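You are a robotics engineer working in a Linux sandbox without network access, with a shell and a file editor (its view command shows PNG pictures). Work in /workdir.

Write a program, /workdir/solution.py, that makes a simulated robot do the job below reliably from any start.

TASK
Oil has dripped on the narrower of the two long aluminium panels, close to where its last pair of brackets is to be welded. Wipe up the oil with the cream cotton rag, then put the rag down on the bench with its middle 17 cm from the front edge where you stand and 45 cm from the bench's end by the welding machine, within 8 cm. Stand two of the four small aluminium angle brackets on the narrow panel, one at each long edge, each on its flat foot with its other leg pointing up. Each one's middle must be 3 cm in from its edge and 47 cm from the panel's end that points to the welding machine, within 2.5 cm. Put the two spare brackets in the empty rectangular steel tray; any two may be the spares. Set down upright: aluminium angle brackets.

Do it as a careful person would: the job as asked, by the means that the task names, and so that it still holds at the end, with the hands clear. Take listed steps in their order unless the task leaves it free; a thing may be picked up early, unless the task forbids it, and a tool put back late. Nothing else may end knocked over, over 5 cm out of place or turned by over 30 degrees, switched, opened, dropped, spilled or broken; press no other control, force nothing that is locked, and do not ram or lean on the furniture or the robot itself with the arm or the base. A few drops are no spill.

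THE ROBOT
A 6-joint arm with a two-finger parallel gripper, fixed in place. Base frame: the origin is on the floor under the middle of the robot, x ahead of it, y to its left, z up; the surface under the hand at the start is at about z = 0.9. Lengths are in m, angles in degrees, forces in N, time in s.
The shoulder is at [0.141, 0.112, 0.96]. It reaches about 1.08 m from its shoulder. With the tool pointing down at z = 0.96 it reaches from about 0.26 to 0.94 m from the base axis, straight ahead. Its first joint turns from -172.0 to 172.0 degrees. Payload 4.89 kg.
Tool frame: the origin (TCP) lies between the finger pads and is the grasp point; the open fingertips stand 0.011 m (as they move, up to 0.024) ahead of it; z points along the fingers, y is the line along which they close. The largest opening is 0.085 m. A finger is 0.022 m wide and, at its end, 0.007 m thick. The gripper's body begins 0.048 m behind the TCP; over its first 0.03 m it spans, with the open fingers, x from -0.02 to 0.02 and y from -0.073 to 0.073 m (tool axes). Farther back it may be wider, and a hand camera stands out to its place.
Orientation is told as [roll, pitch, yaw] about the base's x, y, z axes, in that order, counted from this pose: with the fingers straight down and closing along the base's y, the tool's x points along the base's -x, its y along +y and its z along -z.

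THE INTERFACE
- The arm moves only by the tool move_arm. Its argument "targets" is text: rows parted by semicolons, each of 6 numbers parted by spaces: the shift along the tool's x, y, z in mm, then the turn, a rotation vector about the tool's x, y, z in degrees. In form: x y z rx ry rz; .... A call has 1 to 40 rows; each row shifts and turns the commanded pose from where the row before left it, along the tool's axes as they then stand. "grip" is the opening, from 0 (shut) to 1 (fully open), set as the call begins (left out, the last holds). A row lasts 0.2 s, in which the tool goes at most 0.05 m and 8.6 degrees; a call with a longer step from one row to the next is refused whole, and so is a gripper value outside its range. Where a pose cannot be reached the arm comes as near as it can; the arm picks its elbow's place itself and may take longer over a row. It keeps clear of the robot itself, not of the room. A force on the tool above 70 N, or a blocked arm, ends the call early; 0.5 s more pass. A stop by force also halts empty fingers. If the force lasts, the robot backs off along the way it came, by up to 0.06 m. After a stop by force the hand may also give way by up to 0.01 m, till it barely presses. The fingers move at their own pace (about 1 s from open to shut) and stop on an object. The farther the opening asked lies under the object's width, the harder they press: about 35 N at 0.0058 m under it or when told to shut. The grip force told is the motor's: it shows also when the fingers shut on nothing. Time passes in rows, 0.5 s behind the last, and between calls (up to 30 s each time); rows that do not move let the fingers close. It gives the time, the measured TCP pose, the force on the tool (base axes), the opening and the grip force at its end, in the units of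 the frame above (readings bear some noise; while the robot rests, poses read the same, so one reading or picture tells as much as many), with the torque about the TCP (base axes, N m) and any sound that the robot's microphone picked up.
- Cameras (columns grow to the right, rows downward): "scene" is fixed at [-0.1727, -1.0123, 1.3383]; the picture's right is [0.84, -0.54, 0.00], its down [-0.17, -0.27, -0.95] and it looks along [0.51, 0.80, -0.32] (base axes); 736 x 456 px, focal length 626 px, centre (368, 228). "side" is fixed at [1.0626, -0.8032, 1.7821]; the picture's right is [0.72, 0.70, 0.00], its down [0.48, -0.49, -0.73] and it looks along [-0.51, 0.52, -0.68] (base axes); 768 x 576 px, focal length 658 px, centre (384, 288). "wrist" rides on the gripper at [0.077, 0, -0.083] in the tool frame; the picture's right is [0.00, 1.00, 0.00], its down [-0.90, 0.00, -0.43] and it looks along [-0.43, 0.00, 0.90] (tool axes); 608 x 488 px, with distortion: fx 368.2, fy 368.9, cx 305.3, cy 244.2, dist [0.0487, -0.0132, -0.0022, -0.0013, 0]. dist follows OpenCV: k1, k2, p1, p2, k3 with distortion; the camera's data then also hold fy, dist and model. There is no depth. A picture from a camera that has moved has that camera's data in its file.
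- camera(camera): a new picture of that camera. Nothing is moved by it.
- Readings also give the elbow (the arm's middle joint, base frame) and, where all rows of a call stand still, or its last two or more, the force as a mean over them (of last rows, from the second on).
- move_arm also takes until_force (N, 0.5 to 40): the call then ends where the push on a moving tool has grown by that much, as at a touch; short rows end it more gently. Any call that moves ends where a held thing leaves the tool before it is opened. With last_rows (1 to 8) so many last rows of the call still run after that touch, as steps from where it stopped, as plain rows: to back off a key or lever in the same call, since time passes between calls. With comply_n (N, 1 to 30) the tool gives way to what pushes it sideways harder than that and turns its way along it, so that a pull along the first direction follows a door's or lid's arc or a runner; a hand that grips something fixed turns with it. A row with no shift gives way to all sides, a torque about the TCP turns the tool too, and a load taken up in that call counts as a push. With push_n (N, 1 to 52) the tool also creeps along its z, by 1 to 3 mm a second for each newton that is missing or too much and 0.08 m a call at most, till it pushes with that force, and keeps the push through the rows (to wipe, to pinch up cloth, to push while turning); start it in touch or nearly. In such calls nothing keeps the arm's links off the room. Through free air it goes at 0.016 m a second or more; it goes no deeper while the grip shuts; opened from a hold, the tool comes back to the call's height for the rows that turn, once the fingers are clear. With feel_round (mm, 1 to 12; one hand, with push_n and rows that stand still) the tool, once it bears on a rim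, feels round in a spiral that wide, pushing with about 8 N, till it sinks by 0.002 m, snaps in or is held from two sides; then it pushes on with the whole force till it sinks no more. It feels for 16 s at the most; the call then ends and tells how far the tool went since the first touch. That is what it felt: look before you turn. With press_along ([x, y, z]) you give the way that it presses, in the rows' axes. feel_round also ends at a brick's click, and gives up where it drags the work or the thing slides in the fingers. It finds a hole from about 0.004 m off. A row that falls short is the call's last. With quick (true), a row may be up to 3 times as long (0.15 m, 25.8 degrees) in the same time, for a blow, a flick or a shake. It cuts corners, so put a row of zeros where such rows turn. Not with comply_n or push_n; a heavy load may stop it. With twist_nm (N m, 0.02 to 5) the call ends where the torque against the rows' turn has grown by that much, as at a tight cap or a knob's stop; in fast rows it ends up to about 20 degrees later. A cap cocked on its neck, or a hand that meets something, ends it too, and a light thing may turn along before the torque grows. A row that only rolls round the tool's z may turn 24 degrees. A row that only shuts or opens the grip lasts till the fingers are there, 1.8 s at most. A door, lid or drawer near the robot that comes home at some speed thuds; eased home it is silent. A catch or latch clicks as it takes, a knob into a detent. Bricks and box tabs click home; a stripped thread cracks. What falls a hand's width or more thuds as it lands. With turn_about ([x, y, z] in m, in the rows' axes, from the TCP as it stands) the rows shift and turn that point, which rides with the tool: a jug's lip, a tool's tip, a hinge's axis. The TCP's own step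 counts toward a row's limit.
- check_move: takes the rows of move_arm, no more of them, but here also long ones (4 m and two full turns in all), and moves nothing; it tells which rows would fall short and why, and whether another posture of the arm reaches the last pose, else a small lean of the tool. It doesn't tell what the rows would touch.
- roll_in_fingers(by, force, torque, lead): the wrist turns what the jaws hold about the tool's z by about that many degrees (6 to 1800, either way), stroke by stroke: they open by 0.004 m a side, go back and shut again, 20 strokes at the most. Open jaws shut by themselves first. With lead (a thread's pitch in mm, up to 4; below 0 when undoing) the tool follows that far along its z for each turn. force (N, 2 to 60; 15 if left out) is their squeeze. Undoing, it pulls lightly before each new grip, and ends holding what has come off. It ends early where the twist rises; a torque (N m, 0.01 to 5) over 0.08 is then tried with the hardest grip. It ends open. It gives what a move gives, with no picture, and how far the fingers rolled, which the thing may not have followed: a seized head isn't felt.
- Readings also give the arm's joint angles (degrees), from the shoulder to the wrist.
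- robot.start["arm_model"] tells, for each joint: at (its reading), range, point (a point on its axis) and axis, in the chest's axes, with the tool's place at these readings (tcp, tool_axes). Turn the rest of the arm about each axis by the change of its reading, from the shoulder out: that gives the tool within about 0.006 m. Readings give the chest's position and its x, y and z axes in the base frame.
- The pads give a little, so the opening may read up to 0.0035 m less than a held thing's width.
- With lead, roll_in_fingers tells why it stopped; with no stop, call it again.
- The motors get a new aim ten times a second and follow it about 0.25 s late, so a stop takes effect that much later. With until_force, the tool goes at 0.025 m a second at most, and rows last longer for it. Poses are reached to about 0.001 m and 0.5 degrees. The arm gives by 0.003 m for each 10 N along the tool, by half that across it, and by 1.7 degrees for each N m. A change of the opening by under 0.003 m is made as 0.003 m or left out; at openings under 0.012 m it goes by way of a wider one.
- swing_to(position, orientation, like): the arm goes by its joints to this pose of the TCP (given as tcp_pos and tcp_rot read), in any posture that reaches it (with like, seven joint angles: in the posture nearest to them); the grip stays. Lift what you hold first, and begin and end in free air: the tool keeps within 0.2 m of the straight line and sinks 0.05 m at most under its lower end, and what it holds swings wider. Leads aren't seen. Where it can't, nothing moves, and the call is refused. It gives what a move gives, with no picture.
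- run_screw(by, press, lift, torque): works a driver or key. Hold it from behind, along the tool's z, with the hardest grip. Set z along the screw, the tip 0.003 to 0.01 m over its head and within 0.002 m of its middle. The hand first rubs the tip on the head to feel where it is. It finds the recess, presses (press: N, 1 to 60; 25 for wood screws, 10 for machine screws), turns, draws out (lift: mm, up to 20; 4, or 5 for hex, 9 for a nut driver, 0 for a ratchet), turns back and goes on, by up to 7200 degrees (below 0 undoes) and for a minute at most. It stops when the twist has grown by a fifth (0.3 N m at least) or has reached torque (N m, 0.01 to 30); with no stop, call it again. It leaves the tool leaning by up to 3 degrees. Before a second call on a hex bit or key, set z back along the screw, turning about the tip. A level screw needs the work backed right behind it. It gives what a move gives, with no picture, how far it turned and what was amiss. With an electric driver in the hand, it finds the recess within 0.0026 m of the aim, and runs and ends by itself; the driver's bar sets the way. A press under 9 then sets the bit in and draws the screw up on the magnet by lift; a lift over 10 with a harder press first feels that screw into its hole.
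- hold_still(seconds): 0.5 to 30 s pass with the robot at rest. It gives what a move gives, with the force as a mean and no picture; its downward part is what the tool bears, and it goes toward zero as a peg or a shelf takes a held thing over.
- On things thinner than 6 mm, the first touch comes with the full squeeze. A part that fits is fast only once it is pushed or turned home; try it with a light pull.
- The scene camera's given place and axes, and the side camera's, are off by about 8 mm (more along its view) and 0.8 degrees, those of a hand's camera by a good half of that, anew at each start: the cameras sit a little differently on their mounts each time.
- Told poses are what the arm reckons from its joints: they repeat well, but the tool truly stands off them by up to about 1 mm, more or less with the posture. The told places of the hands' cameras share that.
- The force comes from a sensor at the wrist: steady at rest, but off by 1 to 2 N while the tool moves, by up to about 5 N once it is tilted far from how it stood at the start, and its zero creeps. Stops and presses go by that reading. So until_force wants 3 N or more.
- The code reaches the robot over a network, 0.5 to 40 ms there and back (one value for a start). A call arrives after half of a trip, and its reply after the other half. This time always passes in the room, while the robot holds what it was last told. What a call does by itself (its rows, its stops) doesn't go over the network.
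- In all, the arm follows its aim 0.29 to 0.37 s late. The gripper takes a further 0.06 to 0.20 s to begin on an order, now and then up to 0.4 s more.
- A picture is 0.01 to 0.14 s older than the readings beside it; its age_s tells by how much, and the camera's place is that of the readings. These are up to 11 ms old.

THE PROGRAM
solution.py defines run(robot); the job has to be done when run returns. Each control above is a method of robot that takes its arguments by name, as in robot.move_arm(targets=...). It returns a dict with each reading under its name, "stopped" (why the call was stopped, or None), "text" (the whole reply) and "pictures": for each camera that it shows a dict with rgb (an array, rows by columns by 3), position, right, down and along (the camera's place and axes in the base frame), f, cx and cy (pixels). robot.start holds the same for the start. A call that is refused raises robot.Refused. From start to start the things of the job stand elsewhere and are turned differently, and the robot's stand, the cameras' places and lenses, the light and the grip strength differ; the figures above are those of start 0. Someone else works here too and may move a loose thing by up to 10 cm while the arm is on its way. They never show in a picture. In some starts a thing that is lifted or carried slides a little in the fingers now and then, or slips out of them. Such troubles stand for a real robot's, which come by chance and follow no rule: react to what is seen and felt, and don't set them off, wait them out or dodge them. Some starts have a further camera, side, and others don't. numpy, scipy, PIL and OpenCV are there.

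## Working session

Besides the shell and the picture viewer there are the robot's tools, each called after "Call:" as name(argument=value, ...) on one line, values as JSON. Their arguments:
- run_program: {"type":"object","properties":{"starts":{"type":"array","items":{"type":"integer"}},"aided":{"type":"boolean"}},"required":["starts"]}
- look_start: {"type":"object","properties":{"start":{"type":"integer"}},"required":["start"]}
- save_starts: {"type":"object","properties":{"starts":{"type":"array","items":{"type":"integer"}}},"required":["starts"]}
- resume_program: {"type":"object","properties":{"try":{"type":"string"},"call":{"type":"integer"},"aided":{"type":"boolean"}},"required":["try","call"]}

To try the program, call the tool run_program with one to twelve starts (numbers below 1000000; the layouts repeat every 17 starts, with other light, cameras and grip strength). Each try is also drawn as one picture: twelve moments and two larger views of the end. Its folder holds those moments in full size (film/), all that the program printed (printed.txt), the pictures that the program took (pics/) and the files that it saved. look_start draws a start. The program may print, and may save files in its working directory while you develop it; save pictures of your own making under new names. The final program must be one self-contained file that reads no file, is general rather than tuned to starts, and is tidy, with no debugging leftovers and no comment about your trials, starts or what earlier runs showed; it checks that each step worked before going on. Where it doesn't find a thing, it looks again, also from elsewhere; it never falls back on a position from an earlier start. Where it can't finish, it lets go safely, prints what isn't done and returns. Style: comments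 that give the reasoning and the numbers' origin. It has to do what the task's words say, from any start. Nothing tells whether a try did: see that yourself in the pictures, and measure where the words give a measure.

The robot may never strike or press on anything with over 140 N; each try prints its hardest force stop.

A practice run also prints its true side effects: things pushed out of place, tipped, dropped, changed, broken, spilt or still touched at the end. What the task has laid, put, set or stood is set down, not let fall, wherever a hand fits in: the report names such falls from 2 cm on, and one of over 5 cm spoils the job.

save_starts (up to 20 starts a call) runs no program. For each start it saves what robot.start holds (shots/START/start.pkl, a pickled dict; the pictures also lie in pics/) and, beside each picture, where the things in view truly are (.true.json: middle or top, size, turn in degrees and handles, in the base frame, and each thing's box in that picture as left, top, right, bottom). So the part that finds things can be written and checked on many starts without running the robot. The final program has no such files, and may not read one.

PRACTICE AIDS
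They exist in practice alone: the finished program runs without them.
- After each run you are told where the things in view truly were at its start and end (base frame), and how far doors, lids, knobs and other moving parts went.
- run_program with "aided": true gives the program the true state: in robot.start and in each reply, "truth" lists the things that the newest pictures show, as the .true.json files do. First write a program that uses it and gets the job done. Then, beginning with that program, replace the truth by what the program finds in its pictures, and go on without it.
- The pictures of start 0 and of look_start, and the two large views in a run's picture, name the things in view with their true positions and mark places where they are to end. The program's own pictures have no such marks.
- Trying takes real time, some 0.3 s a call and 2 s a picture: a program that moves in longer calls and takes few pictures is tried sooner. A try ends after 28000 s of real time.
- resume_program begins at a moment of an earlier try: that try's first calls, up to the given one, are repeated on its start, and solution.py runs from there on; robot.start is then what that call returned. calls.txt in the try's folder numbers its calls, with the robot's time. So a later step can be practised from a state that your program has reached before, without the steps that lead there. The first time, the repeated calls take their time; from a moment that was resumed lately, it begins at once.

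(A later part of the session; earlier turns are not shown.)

View /workdir/pics/m_scene0.jpg

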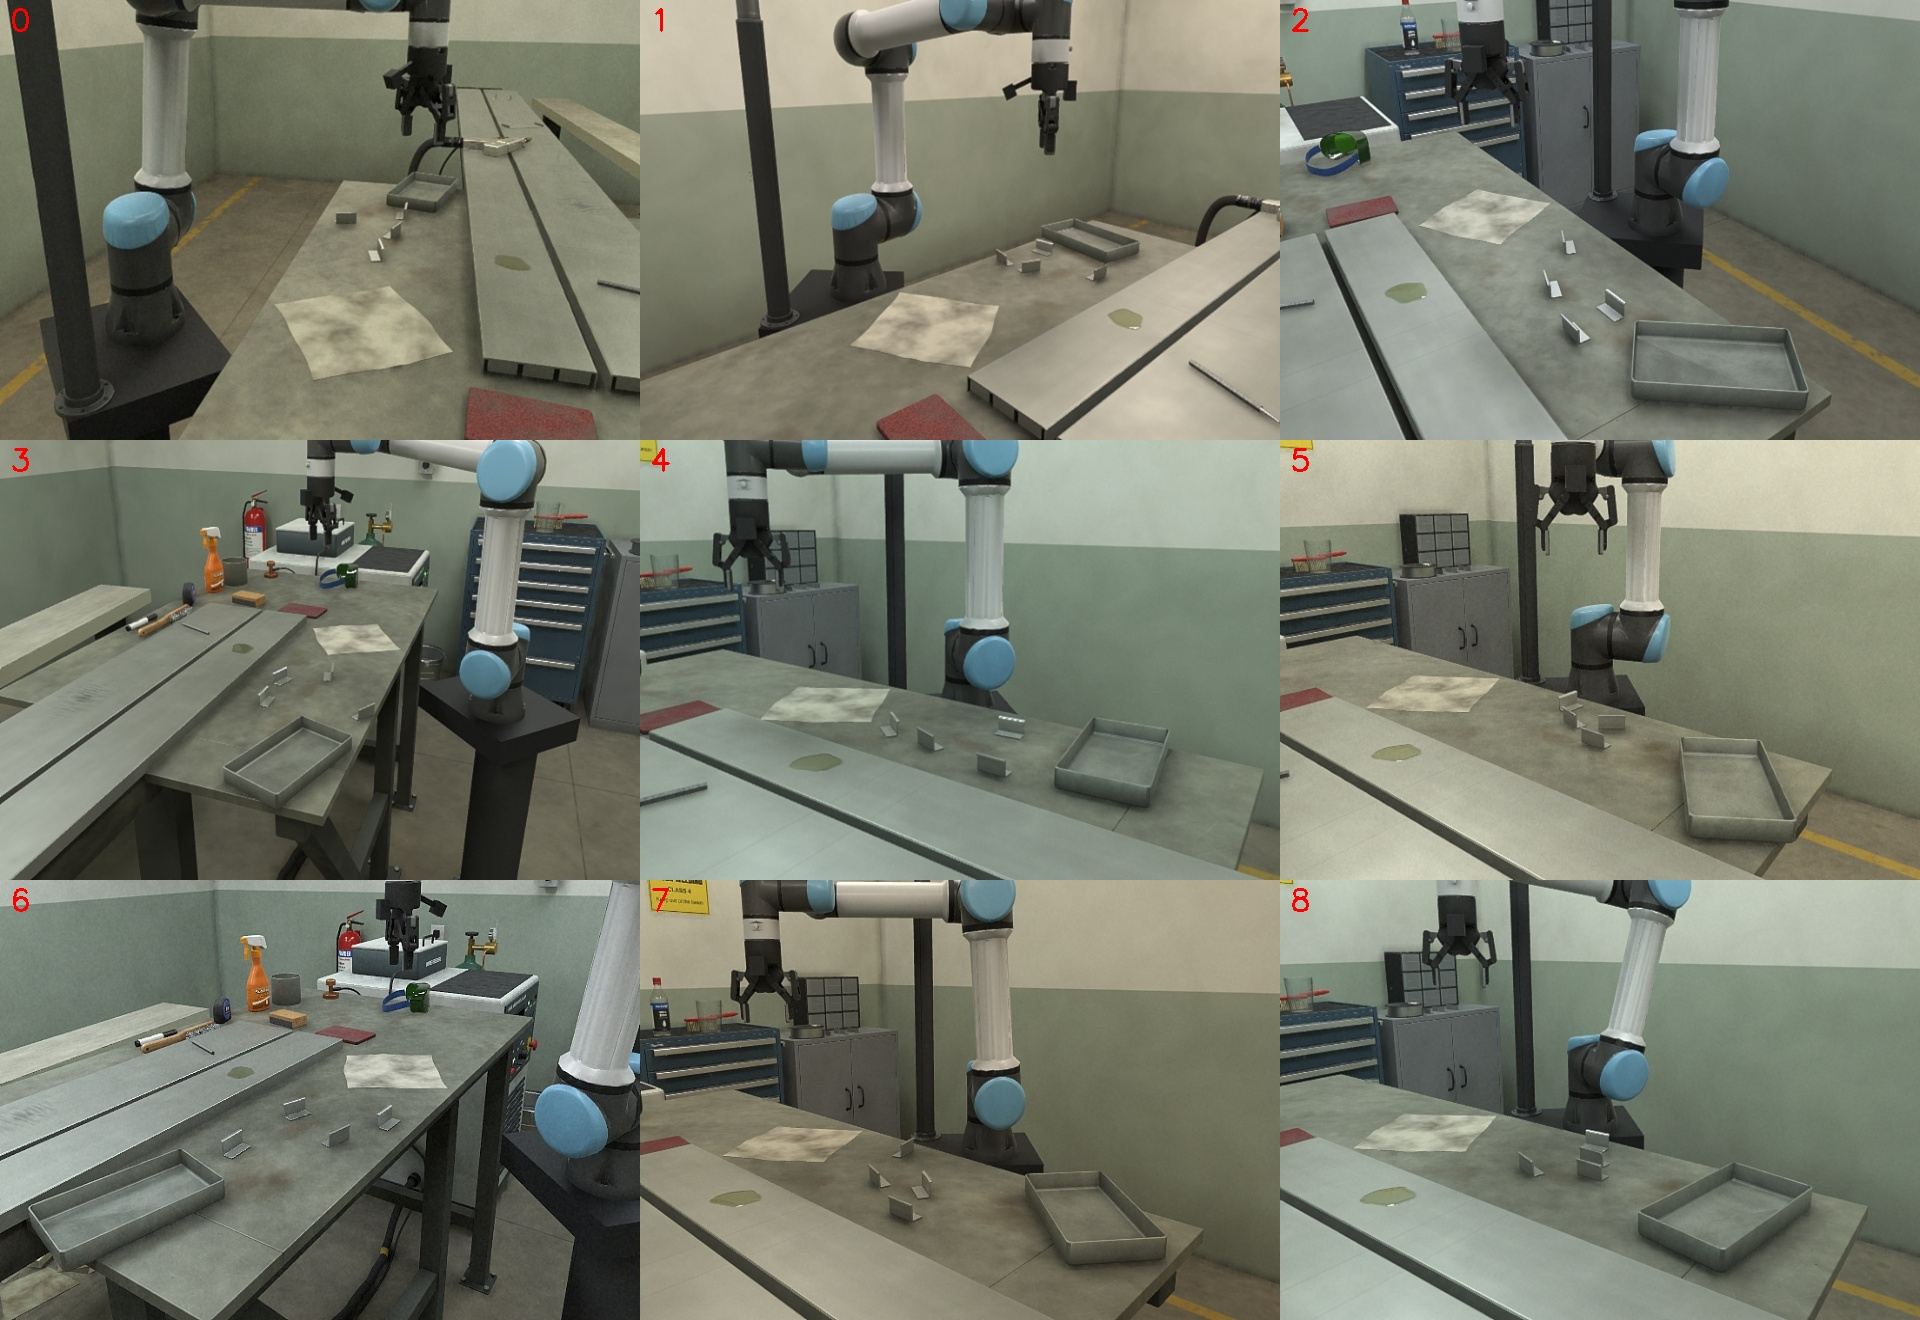

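View /workdir/pics/m_side0.jpg

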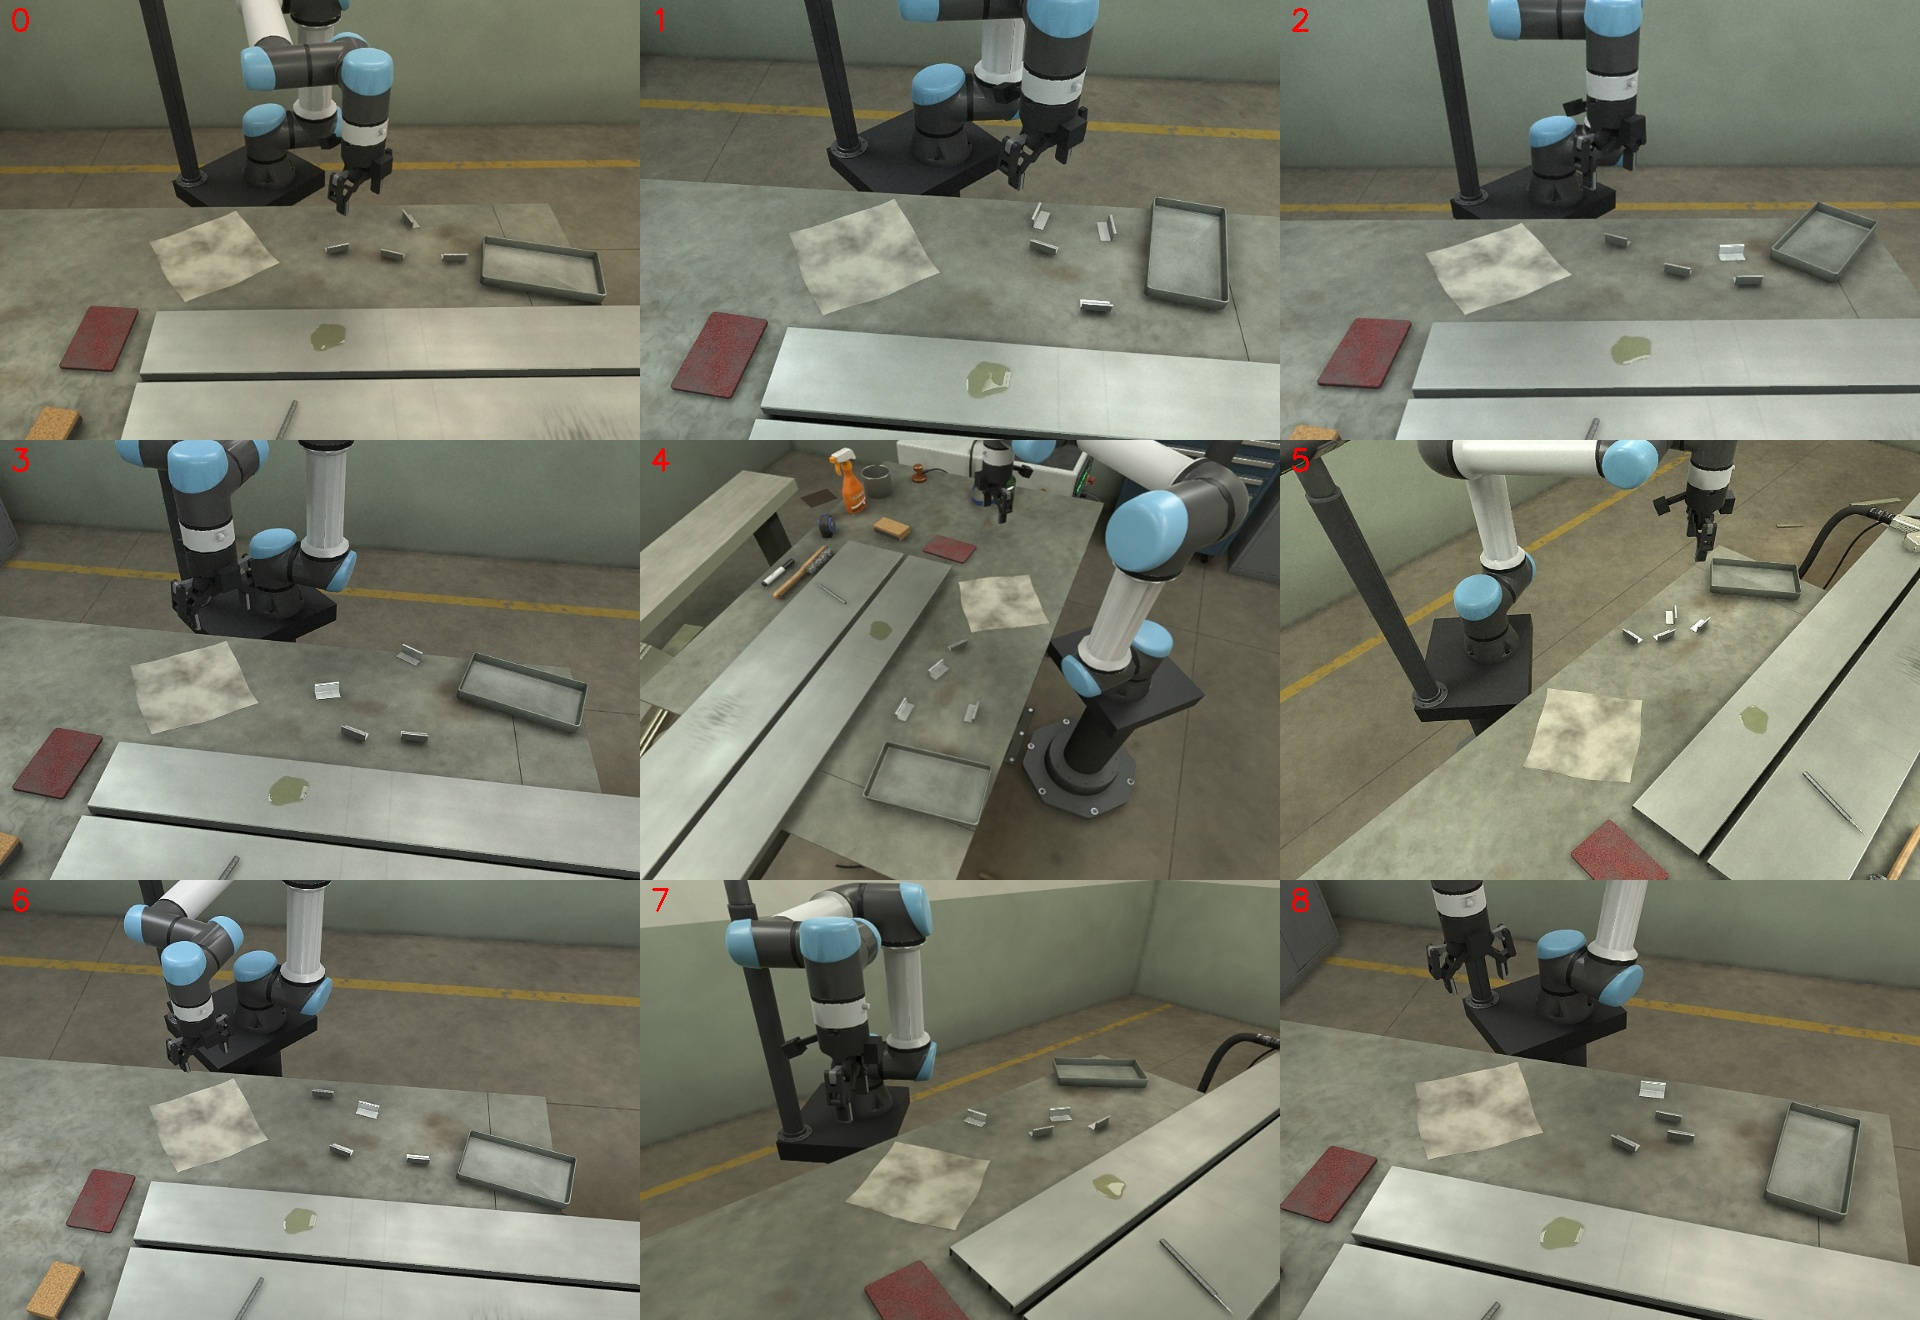

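View /workdir/pics/m_wrist0.jpg

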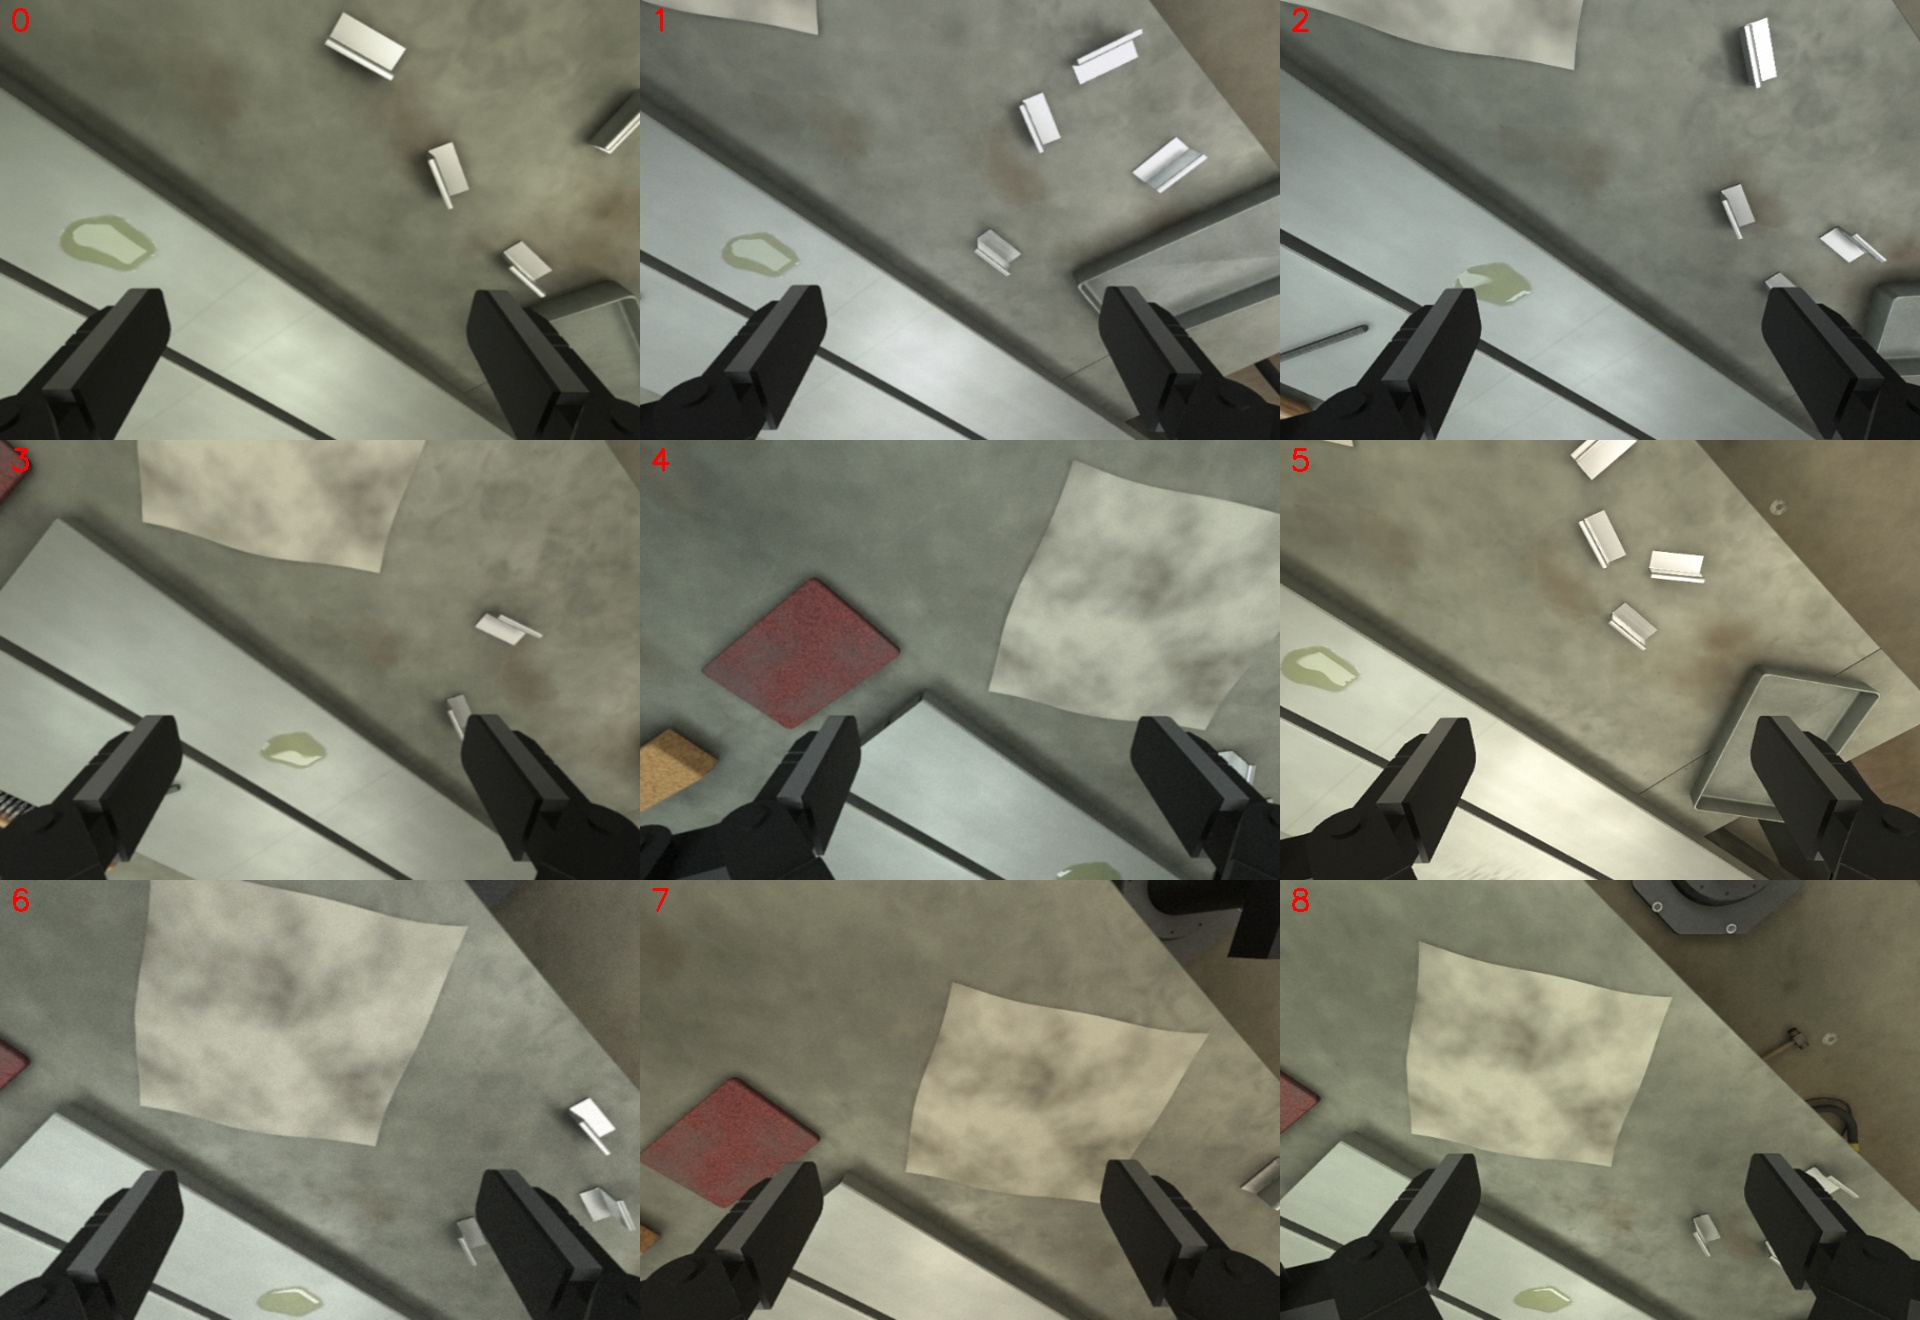

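```bash
cd /workdir; cat > tab.py <<'E'
import json,glob,numpy as np,sys
for i in sys.argv[1:]:
    T={}
    for f in glob.glob(f'shots/{i}/pics/*.true.json'):
        for t in json.load(open(f))['things']:
            T[(t['name'],tuple(t.get('centre',t.get('top'))))]=t
    L=list(T.values())
    P=[t for t in L if t['name'].startswith('narrow')][0]
    a=np.radians(P['yaw']);u=-np.array([np.cos(a),np.sin(a)])
    if u[0]<0:u=-u
    v=np.array([u[1],-u[0]])
    o=np.array(P['centre'][:2])-1.5*u-0.0755*v
    def loc(p):
        d=np.array(p[:2])-o;return (round(float(d@u),3),round(float(d@v),3))
    print(i,'panel',P['centre'],P['yaw'],P['size'],'corner',o.round(3),'base',loc([0.06,0]))
    for t in sorted(L,key=lambda t:t['name']):
        if t is P: continue
        print('    ',t['name'],loc(t.get('centre',t.get('top'))),t.get('size'),None if 'yaw' not in t else (t['yaw']-P['yaw']+180)%360-180,t.get('foot_top_z'),t.get('tilt'))
E
python3 tab.py 0 1 2 3 4 5 6 7 8 9 10 11 12 13 14 15 16 | cut -c1-150
```

```text
0 panel [1.494, 0.444, 0.913] -135.0 [3.0, 0.151, 0.025] corner [ 0.38  -0.563] base (0.172, -0.625)
     aluminium bracket (0.608, -0.159) [0.05, 0.025, 0.027] 0.0 [0.9, 0.927] 0
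     aluminium bracket (0.476, -0.169) [0.05, 0.025, 0.027] -20.0 [0.9, 0.927] 0
     aluminium bracket (0.531, -0.288) [0.05, 0.025, 0.027] -71.0 [0.9, 0.927] 0
     aluminium bracket (0.354, -0.192) [0.05, 0.025, 0.027] 16.0 [0.9, 0.927] 0
     cotton rag (0.079, -0.184) None None None None
     front strip on the welding bench (0.159, -0.217) [1.4, 0.25] 0.0 None None
     steel tray (0.779, -0.113) [0.22, 0.12] 166.0 None None
     steel tray (0.779, -0.113) [0.24, 0.135, 0.03] 166.0 [0.9, 0.93] 0
1 panel [1.494, 0.444, 0.913] -135.0 [3.0, 0.151, 0.025] corner [ 0.38  -0.563] base (0.172, -0.625)
     aluminium bracket (0.502, -0.098) [0.05, 0.025, 0.027] 0.0 [0.9, 0.927] 0
     aluminium bracket (0.414, -0.229) [0.05, 0.025, 0.027] -20.0 [0.9, 0.927] 0
     aluminium bracket (0.53, -0.282) [0.05, 0.025, 0.027] 96.0 [0.9, 0.927] 0
     aluminium bracket (0.407, -0.304) [0.05, 0.025, 0.027] -107.0 [0.9, 0.927] 0
     cotton rag (0.079, -0.184) None None None None
     front strip on the welding bench (0.159, -0.217) [1.4, 0.25] 0.0 None None
     steel tray (0.671, -0.237) [0.22, 0.12] -99.0 None None
     steel tray (0.671, -0.237) [0.24, 0.135, 0.03] -99.0 [0.9, 0.93] 0
2 panel [1.494, 0.444, 0.913] -135.0 [3.0, 0.151, 0.025] corner [ 0.38  -0.563] base (0.172, -0.625)
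     aluminium bracket (0.564, -0.127) [0.05, 0.025, 0.027] 0.0 [0.9, 0.927] 0
     aluminium bracket (0.436, -0.159) [0.05, 0.025, 0.027] -20.0 [0.9, 0.927] 0
     aluminium bracket (0.551, -0.207) [0.05, 0.025, 0.027] -177.0 [0.9, 0.927] 0
     aluminium bracket (0.322, -0.261) [0.05, 0.025, 0.027] -25.0 [0.9, 0.927] 0
     cotton rag (0.079, -0.184) None None None None
     front strip on the welding bench (0.159, -0.217) [1.4, 0.25] 0.0 None None
     steel tray (0.752, -0.25) [0.22, 0.12] 50.0 None None
3 panel [1.494, 0.444, 0.913] -135.0 [3.0, 0.151, 0.025] corner [ 0.38  -0.563] base (0.172, -0.625)
     aluminium bracket (0.543, -0.101) [0.05, 0.025, 0.027] 0.0 [0.9, 0.927] 0
     aluminium bracket (0.43, -0.093) [0.05, 0.025, 0.027] -20.0 [0.9, 0.927] 0
     aluminium bracket (0.529, -0.335) [0.05, 0.025, 0.027] 150.0 [0.9, 0.927] 0
     aluminium bracket (0.364, -0.196) [0.05, 0.025, 0.027] -164.0 [0.9, 0.927] 0
     cotton rag (0.079, -0.184) None None None None
     front strip on the welding bench (0.159, -0.217) [1.4, 0.25] 0.0 None None
     scouring pad (-0.1, 0.054) [0.15, 0.1, 0.009] 85.0 [0.9, 0.909] 0
     steel tray (0.76, -0.25) [0.22, 0.12] 163.0 None None
4 panel [1.458, 0.479, 0.913] -135.0 [3.0, 0.151, 0.025] corner [ 0.344 -0.528] base (0.173, -0.574)
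     aluminium bracket (0.533, -0.101) [0.05, 0.025, 0.027] 0.0 [0.9, 0.927] 0
     aluminium bracket (0.391, -0.125) [0.05, 0.025, 0.027] -20.0 [0.9, 0.927] 0
     aluminium bracket (0.48, -0.248) [0.05, 0.025, 0.027] -173.0 [0.9, 0.927] 0
     aluminium bracket (0.291, -0.135) [0.05, 0.025, 0.027] 146.0 [0.9, 0.927] 0
     cotton rag (0.079, -0.184) None None None None
     front strip on the welding bench (0.16, -0.217) [1.4, 0.25] 0.0 None None
     sanding block (-0.119, 0.273) [0.11, 0.062, 0.03] 80.0 [0.9, 0.93] 0
     scouring pad (-0.099, 0.053) [0.15, 0.1, 0.009] 85.0 [0.9, 0.909] 0
     steel tray (0.683, -0.231) [0.22, 0.12] -83.0 None None
5 panel [1.494, 0.444, 0.913] -135.0 [3.0, 0.151, 0.025] corner [ 0.38  -0.563] base (0.172, -0.625)
     aluminium bracket (0.522, -0.192) [0.05, 0.025, 0.027] 0.0 [0.9, 0.927] 0
     aluminium bracket (0.432, -0.24) [0.05, 0.025, 0.027] -20.0 [0.9, 0.927] 0
     aluminium bracket (0.502, -0.269) [0.05, 0.025, 0.027] 38.0 [0.9, 0.927] 0
     aluminium bracket (0.376, -0.297) [0.05, 0.025, 0.027] -95.0 [0.9, 0.927] 0
     cotton rag (0.079, -0.184) None None None None
     front strip on the welding bench (0.159, -0.217) [1.4, 0.25] 0.0 None None
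     steel tray (0.779, -0.185) [0.22, 0.12] -58.0 None None
     steel tray (0.779, -0.185) [0.24, 0.135, 0.03] -58.0 [0.9, 0.93] 0
6 panel [1.564, 0.444, 0.913] -135.0 [3.0, 0.151, 0.025] corner [ 0.45  -0.563] base (0.123, -0.674)
     aluminium bracket (0.572, -0.127) [0.05, 0.025, 0.027] 0.0 [0.9, 0.927] 0
     aluminium bracket (0.4, -0.135) [0.05, 0.025, 0.027] -20.0 [0.9, 0.927] 0
     aluminium bracket (0.451, -0.258) [0.05, 0.025, 0.027] 166.0 [0.9, 0.927] 0
     aluminium bracket (0.341, -0.308) [0.05, 0.025, 0.027] -3.0 [0.9, 0.927] 0
     cotton rag (0.08, -0.183) None None None None
     front strip on the welding bench (0.16, -0.217) [1.4, 0.25] 0.0 None None
     scouring pad (-0.1, 0.054) [0.15, 0.1, 0.009] 85.0 [0.9, 0.909] 0
     steel tray (0.787, -0.117) [0.22, 0.12] 166.0 None None
7 panel [1.494, 0.373, 0.913] -135.0 [3.0, 0.151, 0.025] corner [ 0.38  -0.634] base (0.222, -0.675)
     aluminium bracket (0.524, -0.096) [0.05, 0.025, 0.027] 0.0 [0.9, 0.927] 0
     aluminium bracket (0.391, -0.157) [0.05, 0.025, 0.027] -20.0 [0.9, 0.927] 0
     aluminium bracket (0.48, -0.174) [0.05, 0.025, 0.027] 150.0 [0.9, 0.927] 0
     aluminium bracket (0.308, -0.291) [0.05, 0.025, 0.027] 108.0 [0.9, 0.927] 0
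     cotton rag (0.079, -0.184) None None None None
     front strip on the welding bench (0.159, -0.217) [1.4, 0.25] 0.0 None None
     scouring pad (-0.099, 0.053) [0.15, 0.1, 0.009] 85.0 [0.9, 0.909] 0
     steel tray (0.741, -0.262) [0.22, 0.12] 138.0 None None
8 panel [1.564, 0.444, 0.913] -135.0 [3.0, 0.151, 0.025] corner [ 0.45  -0.563] base (0.123, -0.674)
     aluminium bracket (0.487, -0.201) [0.05, 0.025, 0.027] 0.0 [0.9, 0.927] 0
     aluminium bracket (0.389, -0.157) [0.05, 0.025, 0.027] -20.0 [0.9, 0.927] 0
     aluminium bracket (0.456, -0.247) [0.05, 0.025, 0.027] -2.0 [0.9, 0.927] 0
     aluminium bracket (0.413, -0.307) [0.05, 0.025, 0.027] -175.0 [0.9, 0.927] 0
     cotton rag (0.08, -0.183) None None None None
     front strip on the welding bench (0.16, -0.217) [1.4, 0.25] 0.0 None None
     steel tray (0.729, -0.195) [0.22, 0.12] -99.0 None None
9 panel [1.458, 0.479, 0.913] -135.0 [3.0, 0.151, 0.025] corner [ 0.344 -0.528] base (0.173, -0.574)
     aluminium bracket (0.545, -0.181) [0.05, 0.025, 0.027] 0.0 [0.9, 0.927] 0
     aluminium bracket (0.412, -0.157) [0.05, 0.025, 0.027] -20.0 [0.9, 0.927] 0
     aluminium bracket (0.497, -0.285) [0.05, 0.025, 0.027] -156.0 [0.9, 0.927] 0
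     aluminium bracket (0.31, -0.345) [0.05, 0.025, 0.027] -3.0 [0.9, 0.927] 0
     cotton rag (0.079, -0.184) None None None None
     front strip on the welding bench (0.16, -0.217) [1.4, 0.25] 0.0 None None
     steel tray (0.787, -0.26) [0.22, 0.12] 52.0 None None
10 panel [1.529, 0.409, 0.913] -135.0 [3.0, 0.151, 0.025] corner [ 0.415 -0.598] base (0.172, -0.674)
     aluminium bracket (0.531, -0.155) [0.05, 0.025, 0.027] 0.0 [0.9, 0.927] 0
     aluminium bracket (0.389, -0.15) [0.05, 0.025, 0.027] -20.0 [0.9, 0.927] 0
     aluminium bracket (0.502, -0.292) [0.05, 0.025, 0.027] -26.0 [0.9, 0.927] 0
     aluminium bracket (0.402, -0.33) [0.05, 0.025, 0.027] -23.0 [0.9, 0.927] 0
     cotton rag (0.079, -0.184) None None None None
     front strip on the welding bench (0.16, -0.217) [1.4, 0.25] 0.0 None None
     scouring pad (-0.1, 0.054) [0.15, 0.1, 0.009] 85.0 [0.9, 0.909] 0
     steel tray (0.747, -0.243) [0.22, 0.12] 2.0 None None
11 panel [1.458, 0.409, 0.913] -135.0 [3.0, 0.151, 0.025] corner [ 0.344 -0.598] base (0.222, -0.624)
     aluminium bracket (0.587, -0.095) [0.05, 0.025, 0.027] 0.0 [0.9, 0.927] 0
     aluminium bracket (0.474, -0.17) [0.05, 0.025, 0.027] -20.0 [0.9, 0.927] 0
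     aluminium bracket (0.521, -0.245) [0.05, 0.025, 0.027] 25.0 [0.9, 0.927] 0
     aluminium bracket (0.393, -0.274) [0.05, 0.025, 0.027] -32.0 [0.9, 0.927] 0
     cotton rag (0.079, -0.184) None None None None
     front strip on the welding bench (0.16, -0.217) [1.4, 0.25] 0.0 None None
     scriber (0.248, 0.283) [0.15, 0.009, 0.01] 70.0 [0.923, 0.936] 30
     steel tray (0.685, -0.224) [0.22, 0.12] -177.0 None None
12 panel [1.494, 0.514, 0.913] -135.0 [3.0, 0.151, 0.025] corner [ 0.38  -0.493] base (0.123, -0.575)
     aluminium bracket (0.589, -0.128) [0.05, 0.025, 0.027] 0.0 [0.9, 0.927] 0
     aluminium bracket (0.397, -0.179) [0.05, 0.025, 0.027] -20.0 [0.9, 0.927] 0
     aluminium bracket (0.449, -0.254) [0.05, 0.025, 0.027] 60.0 [0.9, 0.927] 0
     aluminium bracket (0.344, -0.272) [0.05, 0.025, 0.027] -48.0 [0.9, 0.927] 0
     cotton rag (0.08, -0.185) None None None None
     front strip on the welding bench (0.16, -0.218) [1.4, 0.25] 0.0 None None
     steel tray (0.771, -0.17) [0.22, 0.12] -56.0 None None
     steel tray (0.771, -0.17) [0.24, 0.135, 0.03] -56.0 [0.9, 0.93] 0
13 panel [1.494, 0.515, 0.913] -135.0 [3.0, 0.151, 0.025] corner [ 0.38  -0.492] base (0.122, -0.574)
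     aluminium bracket (0.526, -0.164) [0.05, 0.025, 0.027] 0.0 [0.9, 0.927] 0
     aluminium bracket (0.396, -0.183) [0.05, 0.025, 0.027] -20.0 [0.9, 0.927] 0
     aluminium bracket (0.474, -0.335) [0.05, 0.025, 0.027] 59.0 [0.9, 0.927] 0
     aluminium bracket (0.33, -0.2) [0.05, 0.025, 0.027] -77.0 [0.9, 0.927] 0
     cotton rag (0.079, -0.184) None None None None
     front strip on the welding bench (0.159, -0.217) [1.4, 0.25] 0.0 None None
     steel tray (0.707, -0.125) [0.22, 0.12] 155.0 None None
     steel tray (0.707, -0.125) [0.24, 0.135, 0.03] 155.0 [0.9, 0.93] 0
14 panel [1.529, 0.409, 0.913] -135.0 [3.0, 0.151, 0.025] corner [ 0.415 -0.598] base (0.172, -0.674)
     aluminium bracket (0.557, -0.162) [0.05, 0.025, 0.027] 0.0 [0.9, 0.927] 0
     aluminium bracket (0.417, -0.239) [0.05, 0.025, 0.027] -20.0 [0.9, 0.927] 0
     aluminium bracket (0.517, -0.277) [0.05, 0.025, 0.027] 129.0 [0.9, 0.927] 0
     aluminium bracket (0.307, -0.29) [0.05, 0.025, 0.027] 164.0 [0.9, 0.927] 0
     cotton rag (0.079, -0.184) None None None None
     front strip on the welding bench (0.16, -0.217) [1.4, 0.25] 0.0 None None
     steel tray (0.787, -0.192) [0.22, 0.12] -48.0 None None
15 panel [1.494, 0.444, 0.913] -135.0 [3.0, 0.151, 0.025] corner [ 0.38  -0.563] base (0.172, -0.625)
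     aluminium bracket (0.534, -0.096) [0.05, 0.025, 0.027] 0.0 [0.9, 0.927] 0
     aluminium bracket (0.355, -0.164) [0.05, 0.025, 0.027] -20.0 [0.9, 0.927] 0
     aluminium bracket (0.41, -0.242) [0.05, 0.025, 0.027] 29.0 [0.9, 0.927] 0
     aluminium bracket (0.375, -0.32) [0.05, 0.025, 0.027] -144.0 [0.9, 0.927] 0
     cotton rag (0.079, -0.184) None None None None
     front strip on the welding bench (0.159, -0.217) [1.4, 0.25] 0.0 None None
     steel tray (0.782, -0.213) [0.22, 0.12] 141.0 None None
     steel tray (0.782, -0.213) [0.24, 0.135, 0.03] 141.0 [0.9, 0.93] 0
16 panel [1.458, 0.479, 0.913] -135.0 [3.0, 0.151, 0.025] corner [ 0.344 -0.528] base (0.173, -0.574)
     aluminium bracket (0.536, -0.141) [0.05, 0.025, 0.027] 0.0 [0.9, 0.927] 0
     aluminium bracket (0.418, -0.121) [0.05, 0.025, 0.027] -20.0 [0.9, 0.927] 0
     aluminium bracket (0.478, -0.277) [0.05, 0.025, 0.027] -130.0 [0.9, 0.927] 0
     aluminium bracket (0.343, -0.26) [0.05, 0.025, 0.027] -100.0 [0.9, 0.927] 0
     cotton rag (0.079, -0.184) None None None None
     front strip on the welding bench (0.16, -0.217) [1.4, 0.25] 0.0 None None
     steel tray (0.76, -0.151) [0.22, 0.12] -42.0 None None
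     steel tray (0.76, -0.151) [0.24, 0.135, 0.03] -42.0 [0.9, 0.93] 0
```

View /workdir/pics/m_side1.jpg

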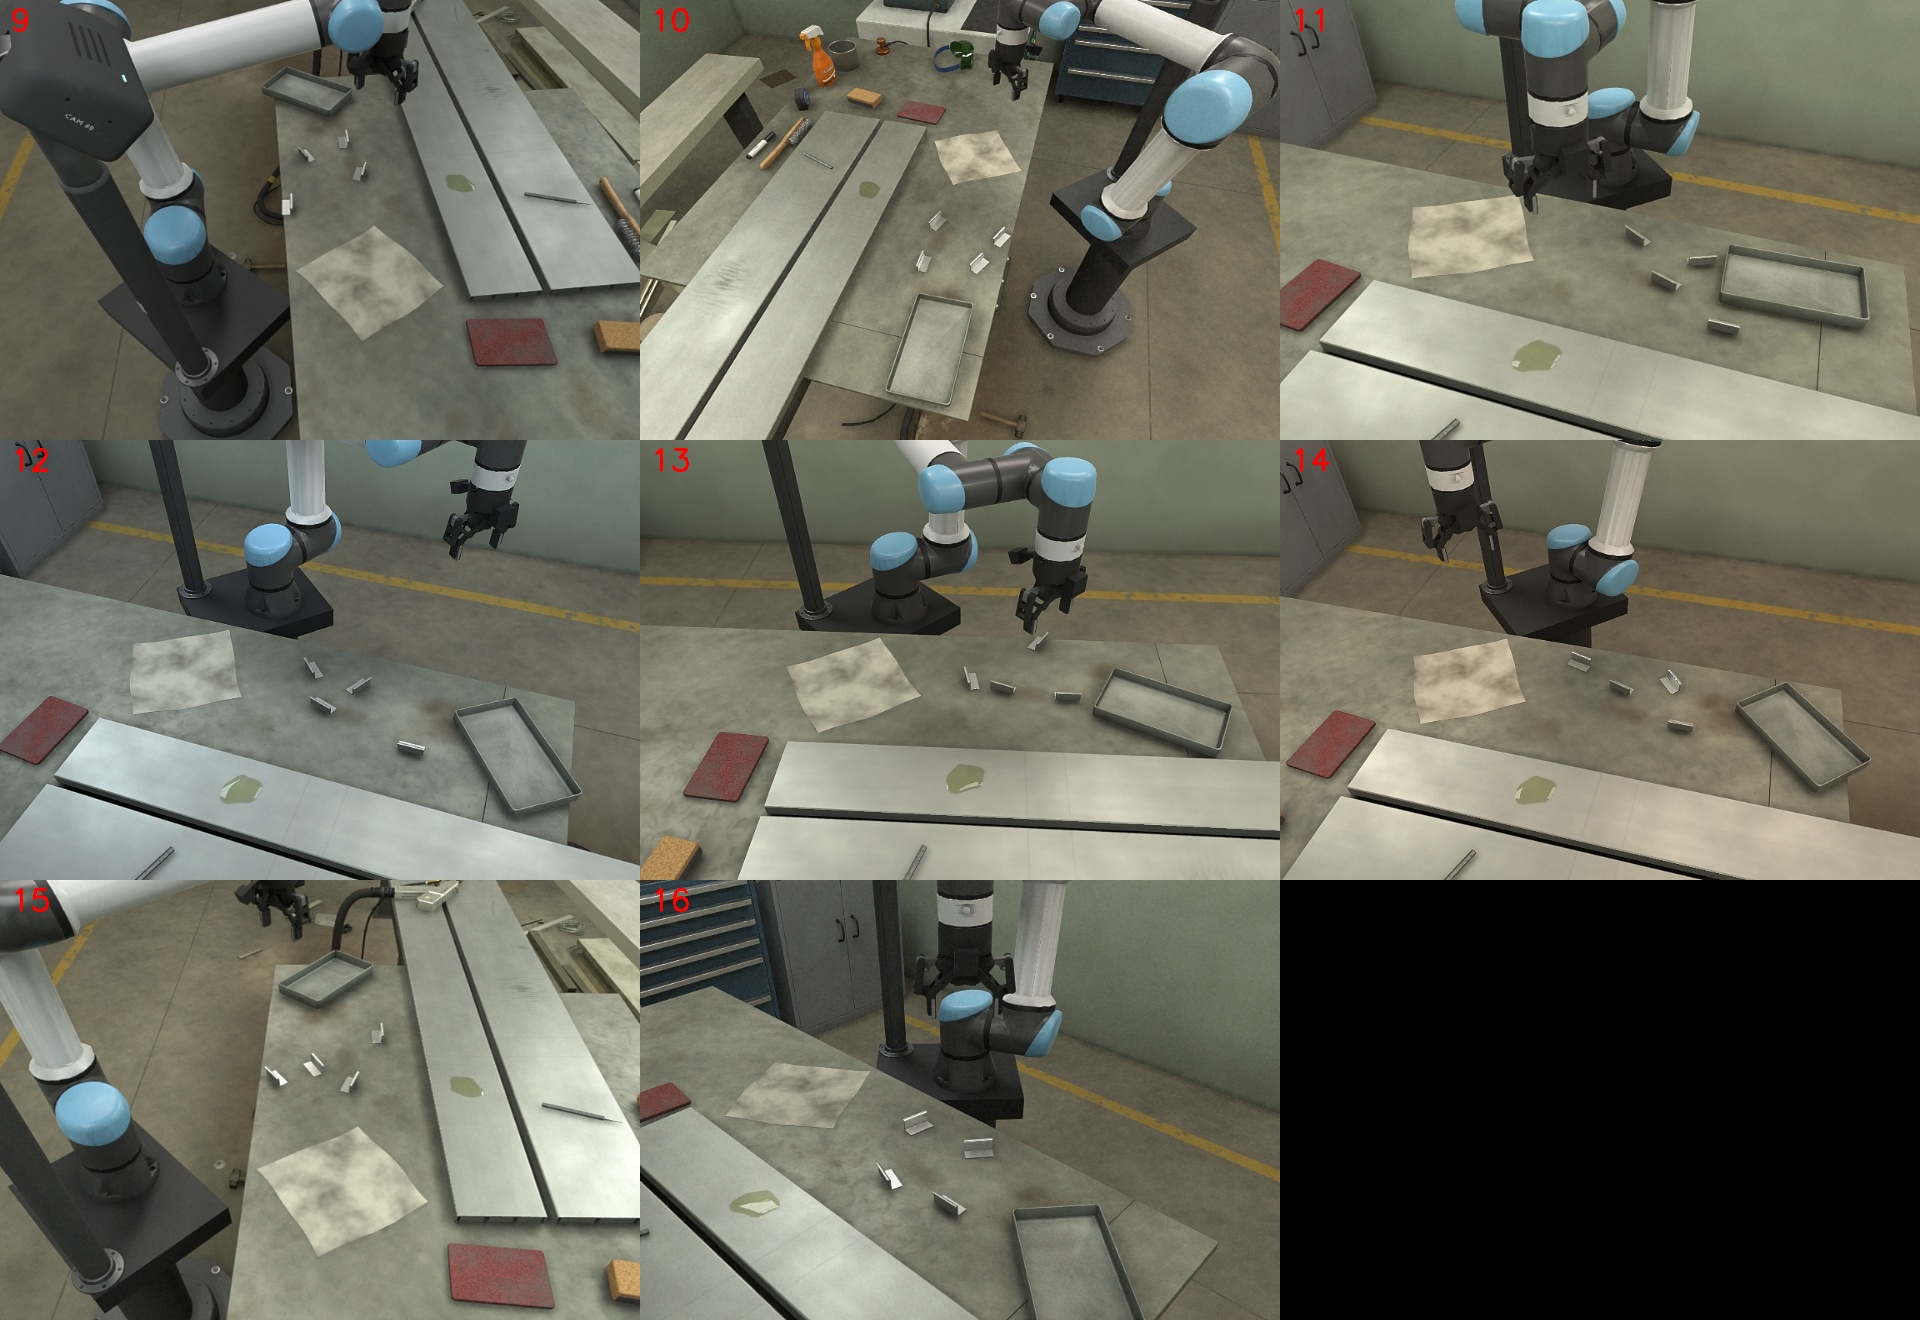

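```bash
cd /workdir; mkdir -p dev; cat > dev/base.py <<'E'
import numpy as np, cv2, time, pickle
from scipy.spatial.transform import Rotation as Rot
R0=np.diag([-1.,1.,-1.])
def tool_R(rpy): return Rot.from_euler('xyz',rpy,degrees=True).as_matrix()@R0
def down(yaw,pitch=0): return Rot.from_euler('ZY',[yaw,pitch],degrees=True).as_matrix()@R0
class Arm:
    def __init__(s,robot):
        s.robot=robot; s.take(robot.start)
    def take(s,r):
        s.last=r; s.p=np.array(r['tcp_pos'],float); s.R=tool_R(r['tcp_rot']); return r
    def rows(s,way,step=0.045,turn=8.):
        p,R=s.p.copy(),s.R.copy(); out=[]
        for q,Q in way:
            q=np.array(q,float); Q=R if Q is None else Q
            rv=Rot.from_matrix(R.T@Q).as_rotvec()
            n=max(1,int(np.ceil(max(np.linalg.norm(q-p)/step,np.degrees(np.linalg.norm(rv))/turn))))
            d=(q-p)/n; dR=Rot.from_rotvec(rv/n).as_matrix()
            for i in range(n):
                out.append(np.r_[R.T@d*1000,np.degrees(rv/n)]); R=R@dR
            p=q
        return out
    def send(s,rows,**k):
        for i in range(0,len(rows),40):
            t0=time.time()
            r=s.take(s.robot.move_arm(targets='; '.join(' '.join('%.3f'%x for x in w) for w in rows[i:i+40]),**k))
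            print('MOVE',k,len(rows),'real %.1f'%(time.time()-t0),'|',r['text'].replace('\n',' ; ')[:600],list(r.get('pictures',{})))
            if r['stopped']: break
        return r
    def go(s,p,R=None,step=0.045,**k): return s.send(s.rows([(p,R)],step),**k)
    def path(s,way,step=0.045,**k): return s.send(s.rows(way,step),**k)
    def still(s,n,**k): return s.send([np.zeros(6)]*n,**k)
    def pic(s,c='wrist'):
        t0=time.time()
        r=s.robot.camera(camera=c); print('PIC',c,'real %.1f'%(time.time()-t0)); s.truth=r.get('truth'); return r['pictures'][c]
CAMP=np.array([0.077,0,-0.083])
E
cat dev/base.py > solution.py; cat >> solution.py <<'E'
def run(robot):
    a=Arm(robot)
    T=robot.start['truth']; print(T)
    def camat(c,yaw,pitch=25.5):
        R=down(yaw,pitch); a.go(np.array(c)-R@CAMP,R); return a.pic()
    camat([0.45,-0.25,1.45],-45)
    r=robot.camera(camera='wrist'); print({k:v for k,v in r.items() if k!='pictures'})
    camat([0.6,0.0,1.45],-10)
    camat([0.15,-0.55,1.45],-80)
    camat([0.0,-0.65,1.45],-90,15)
    T=T['things'] if isinstance(T,dict) else T
    b=[t for t in T if 'bracket' in t['name']][1]
    c=np.array(b['centre'])
    for yaw in (b['yaw']+180,b['yaw']+90):
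        R=down(yaw)
        a.go(c+[0,0,0.2],R); a.pic()
        a.go(c+[0,0,0.1],R); a.pic()
        a.go(c+[0,0,0.04],R); a.pic()
        a.go(c+[0,0,0.1],R)
    a.still(1,grip=0.4);a.pic()
    a.still(1,grip=0.);a.pic()
E
```

```text
(no output)
```

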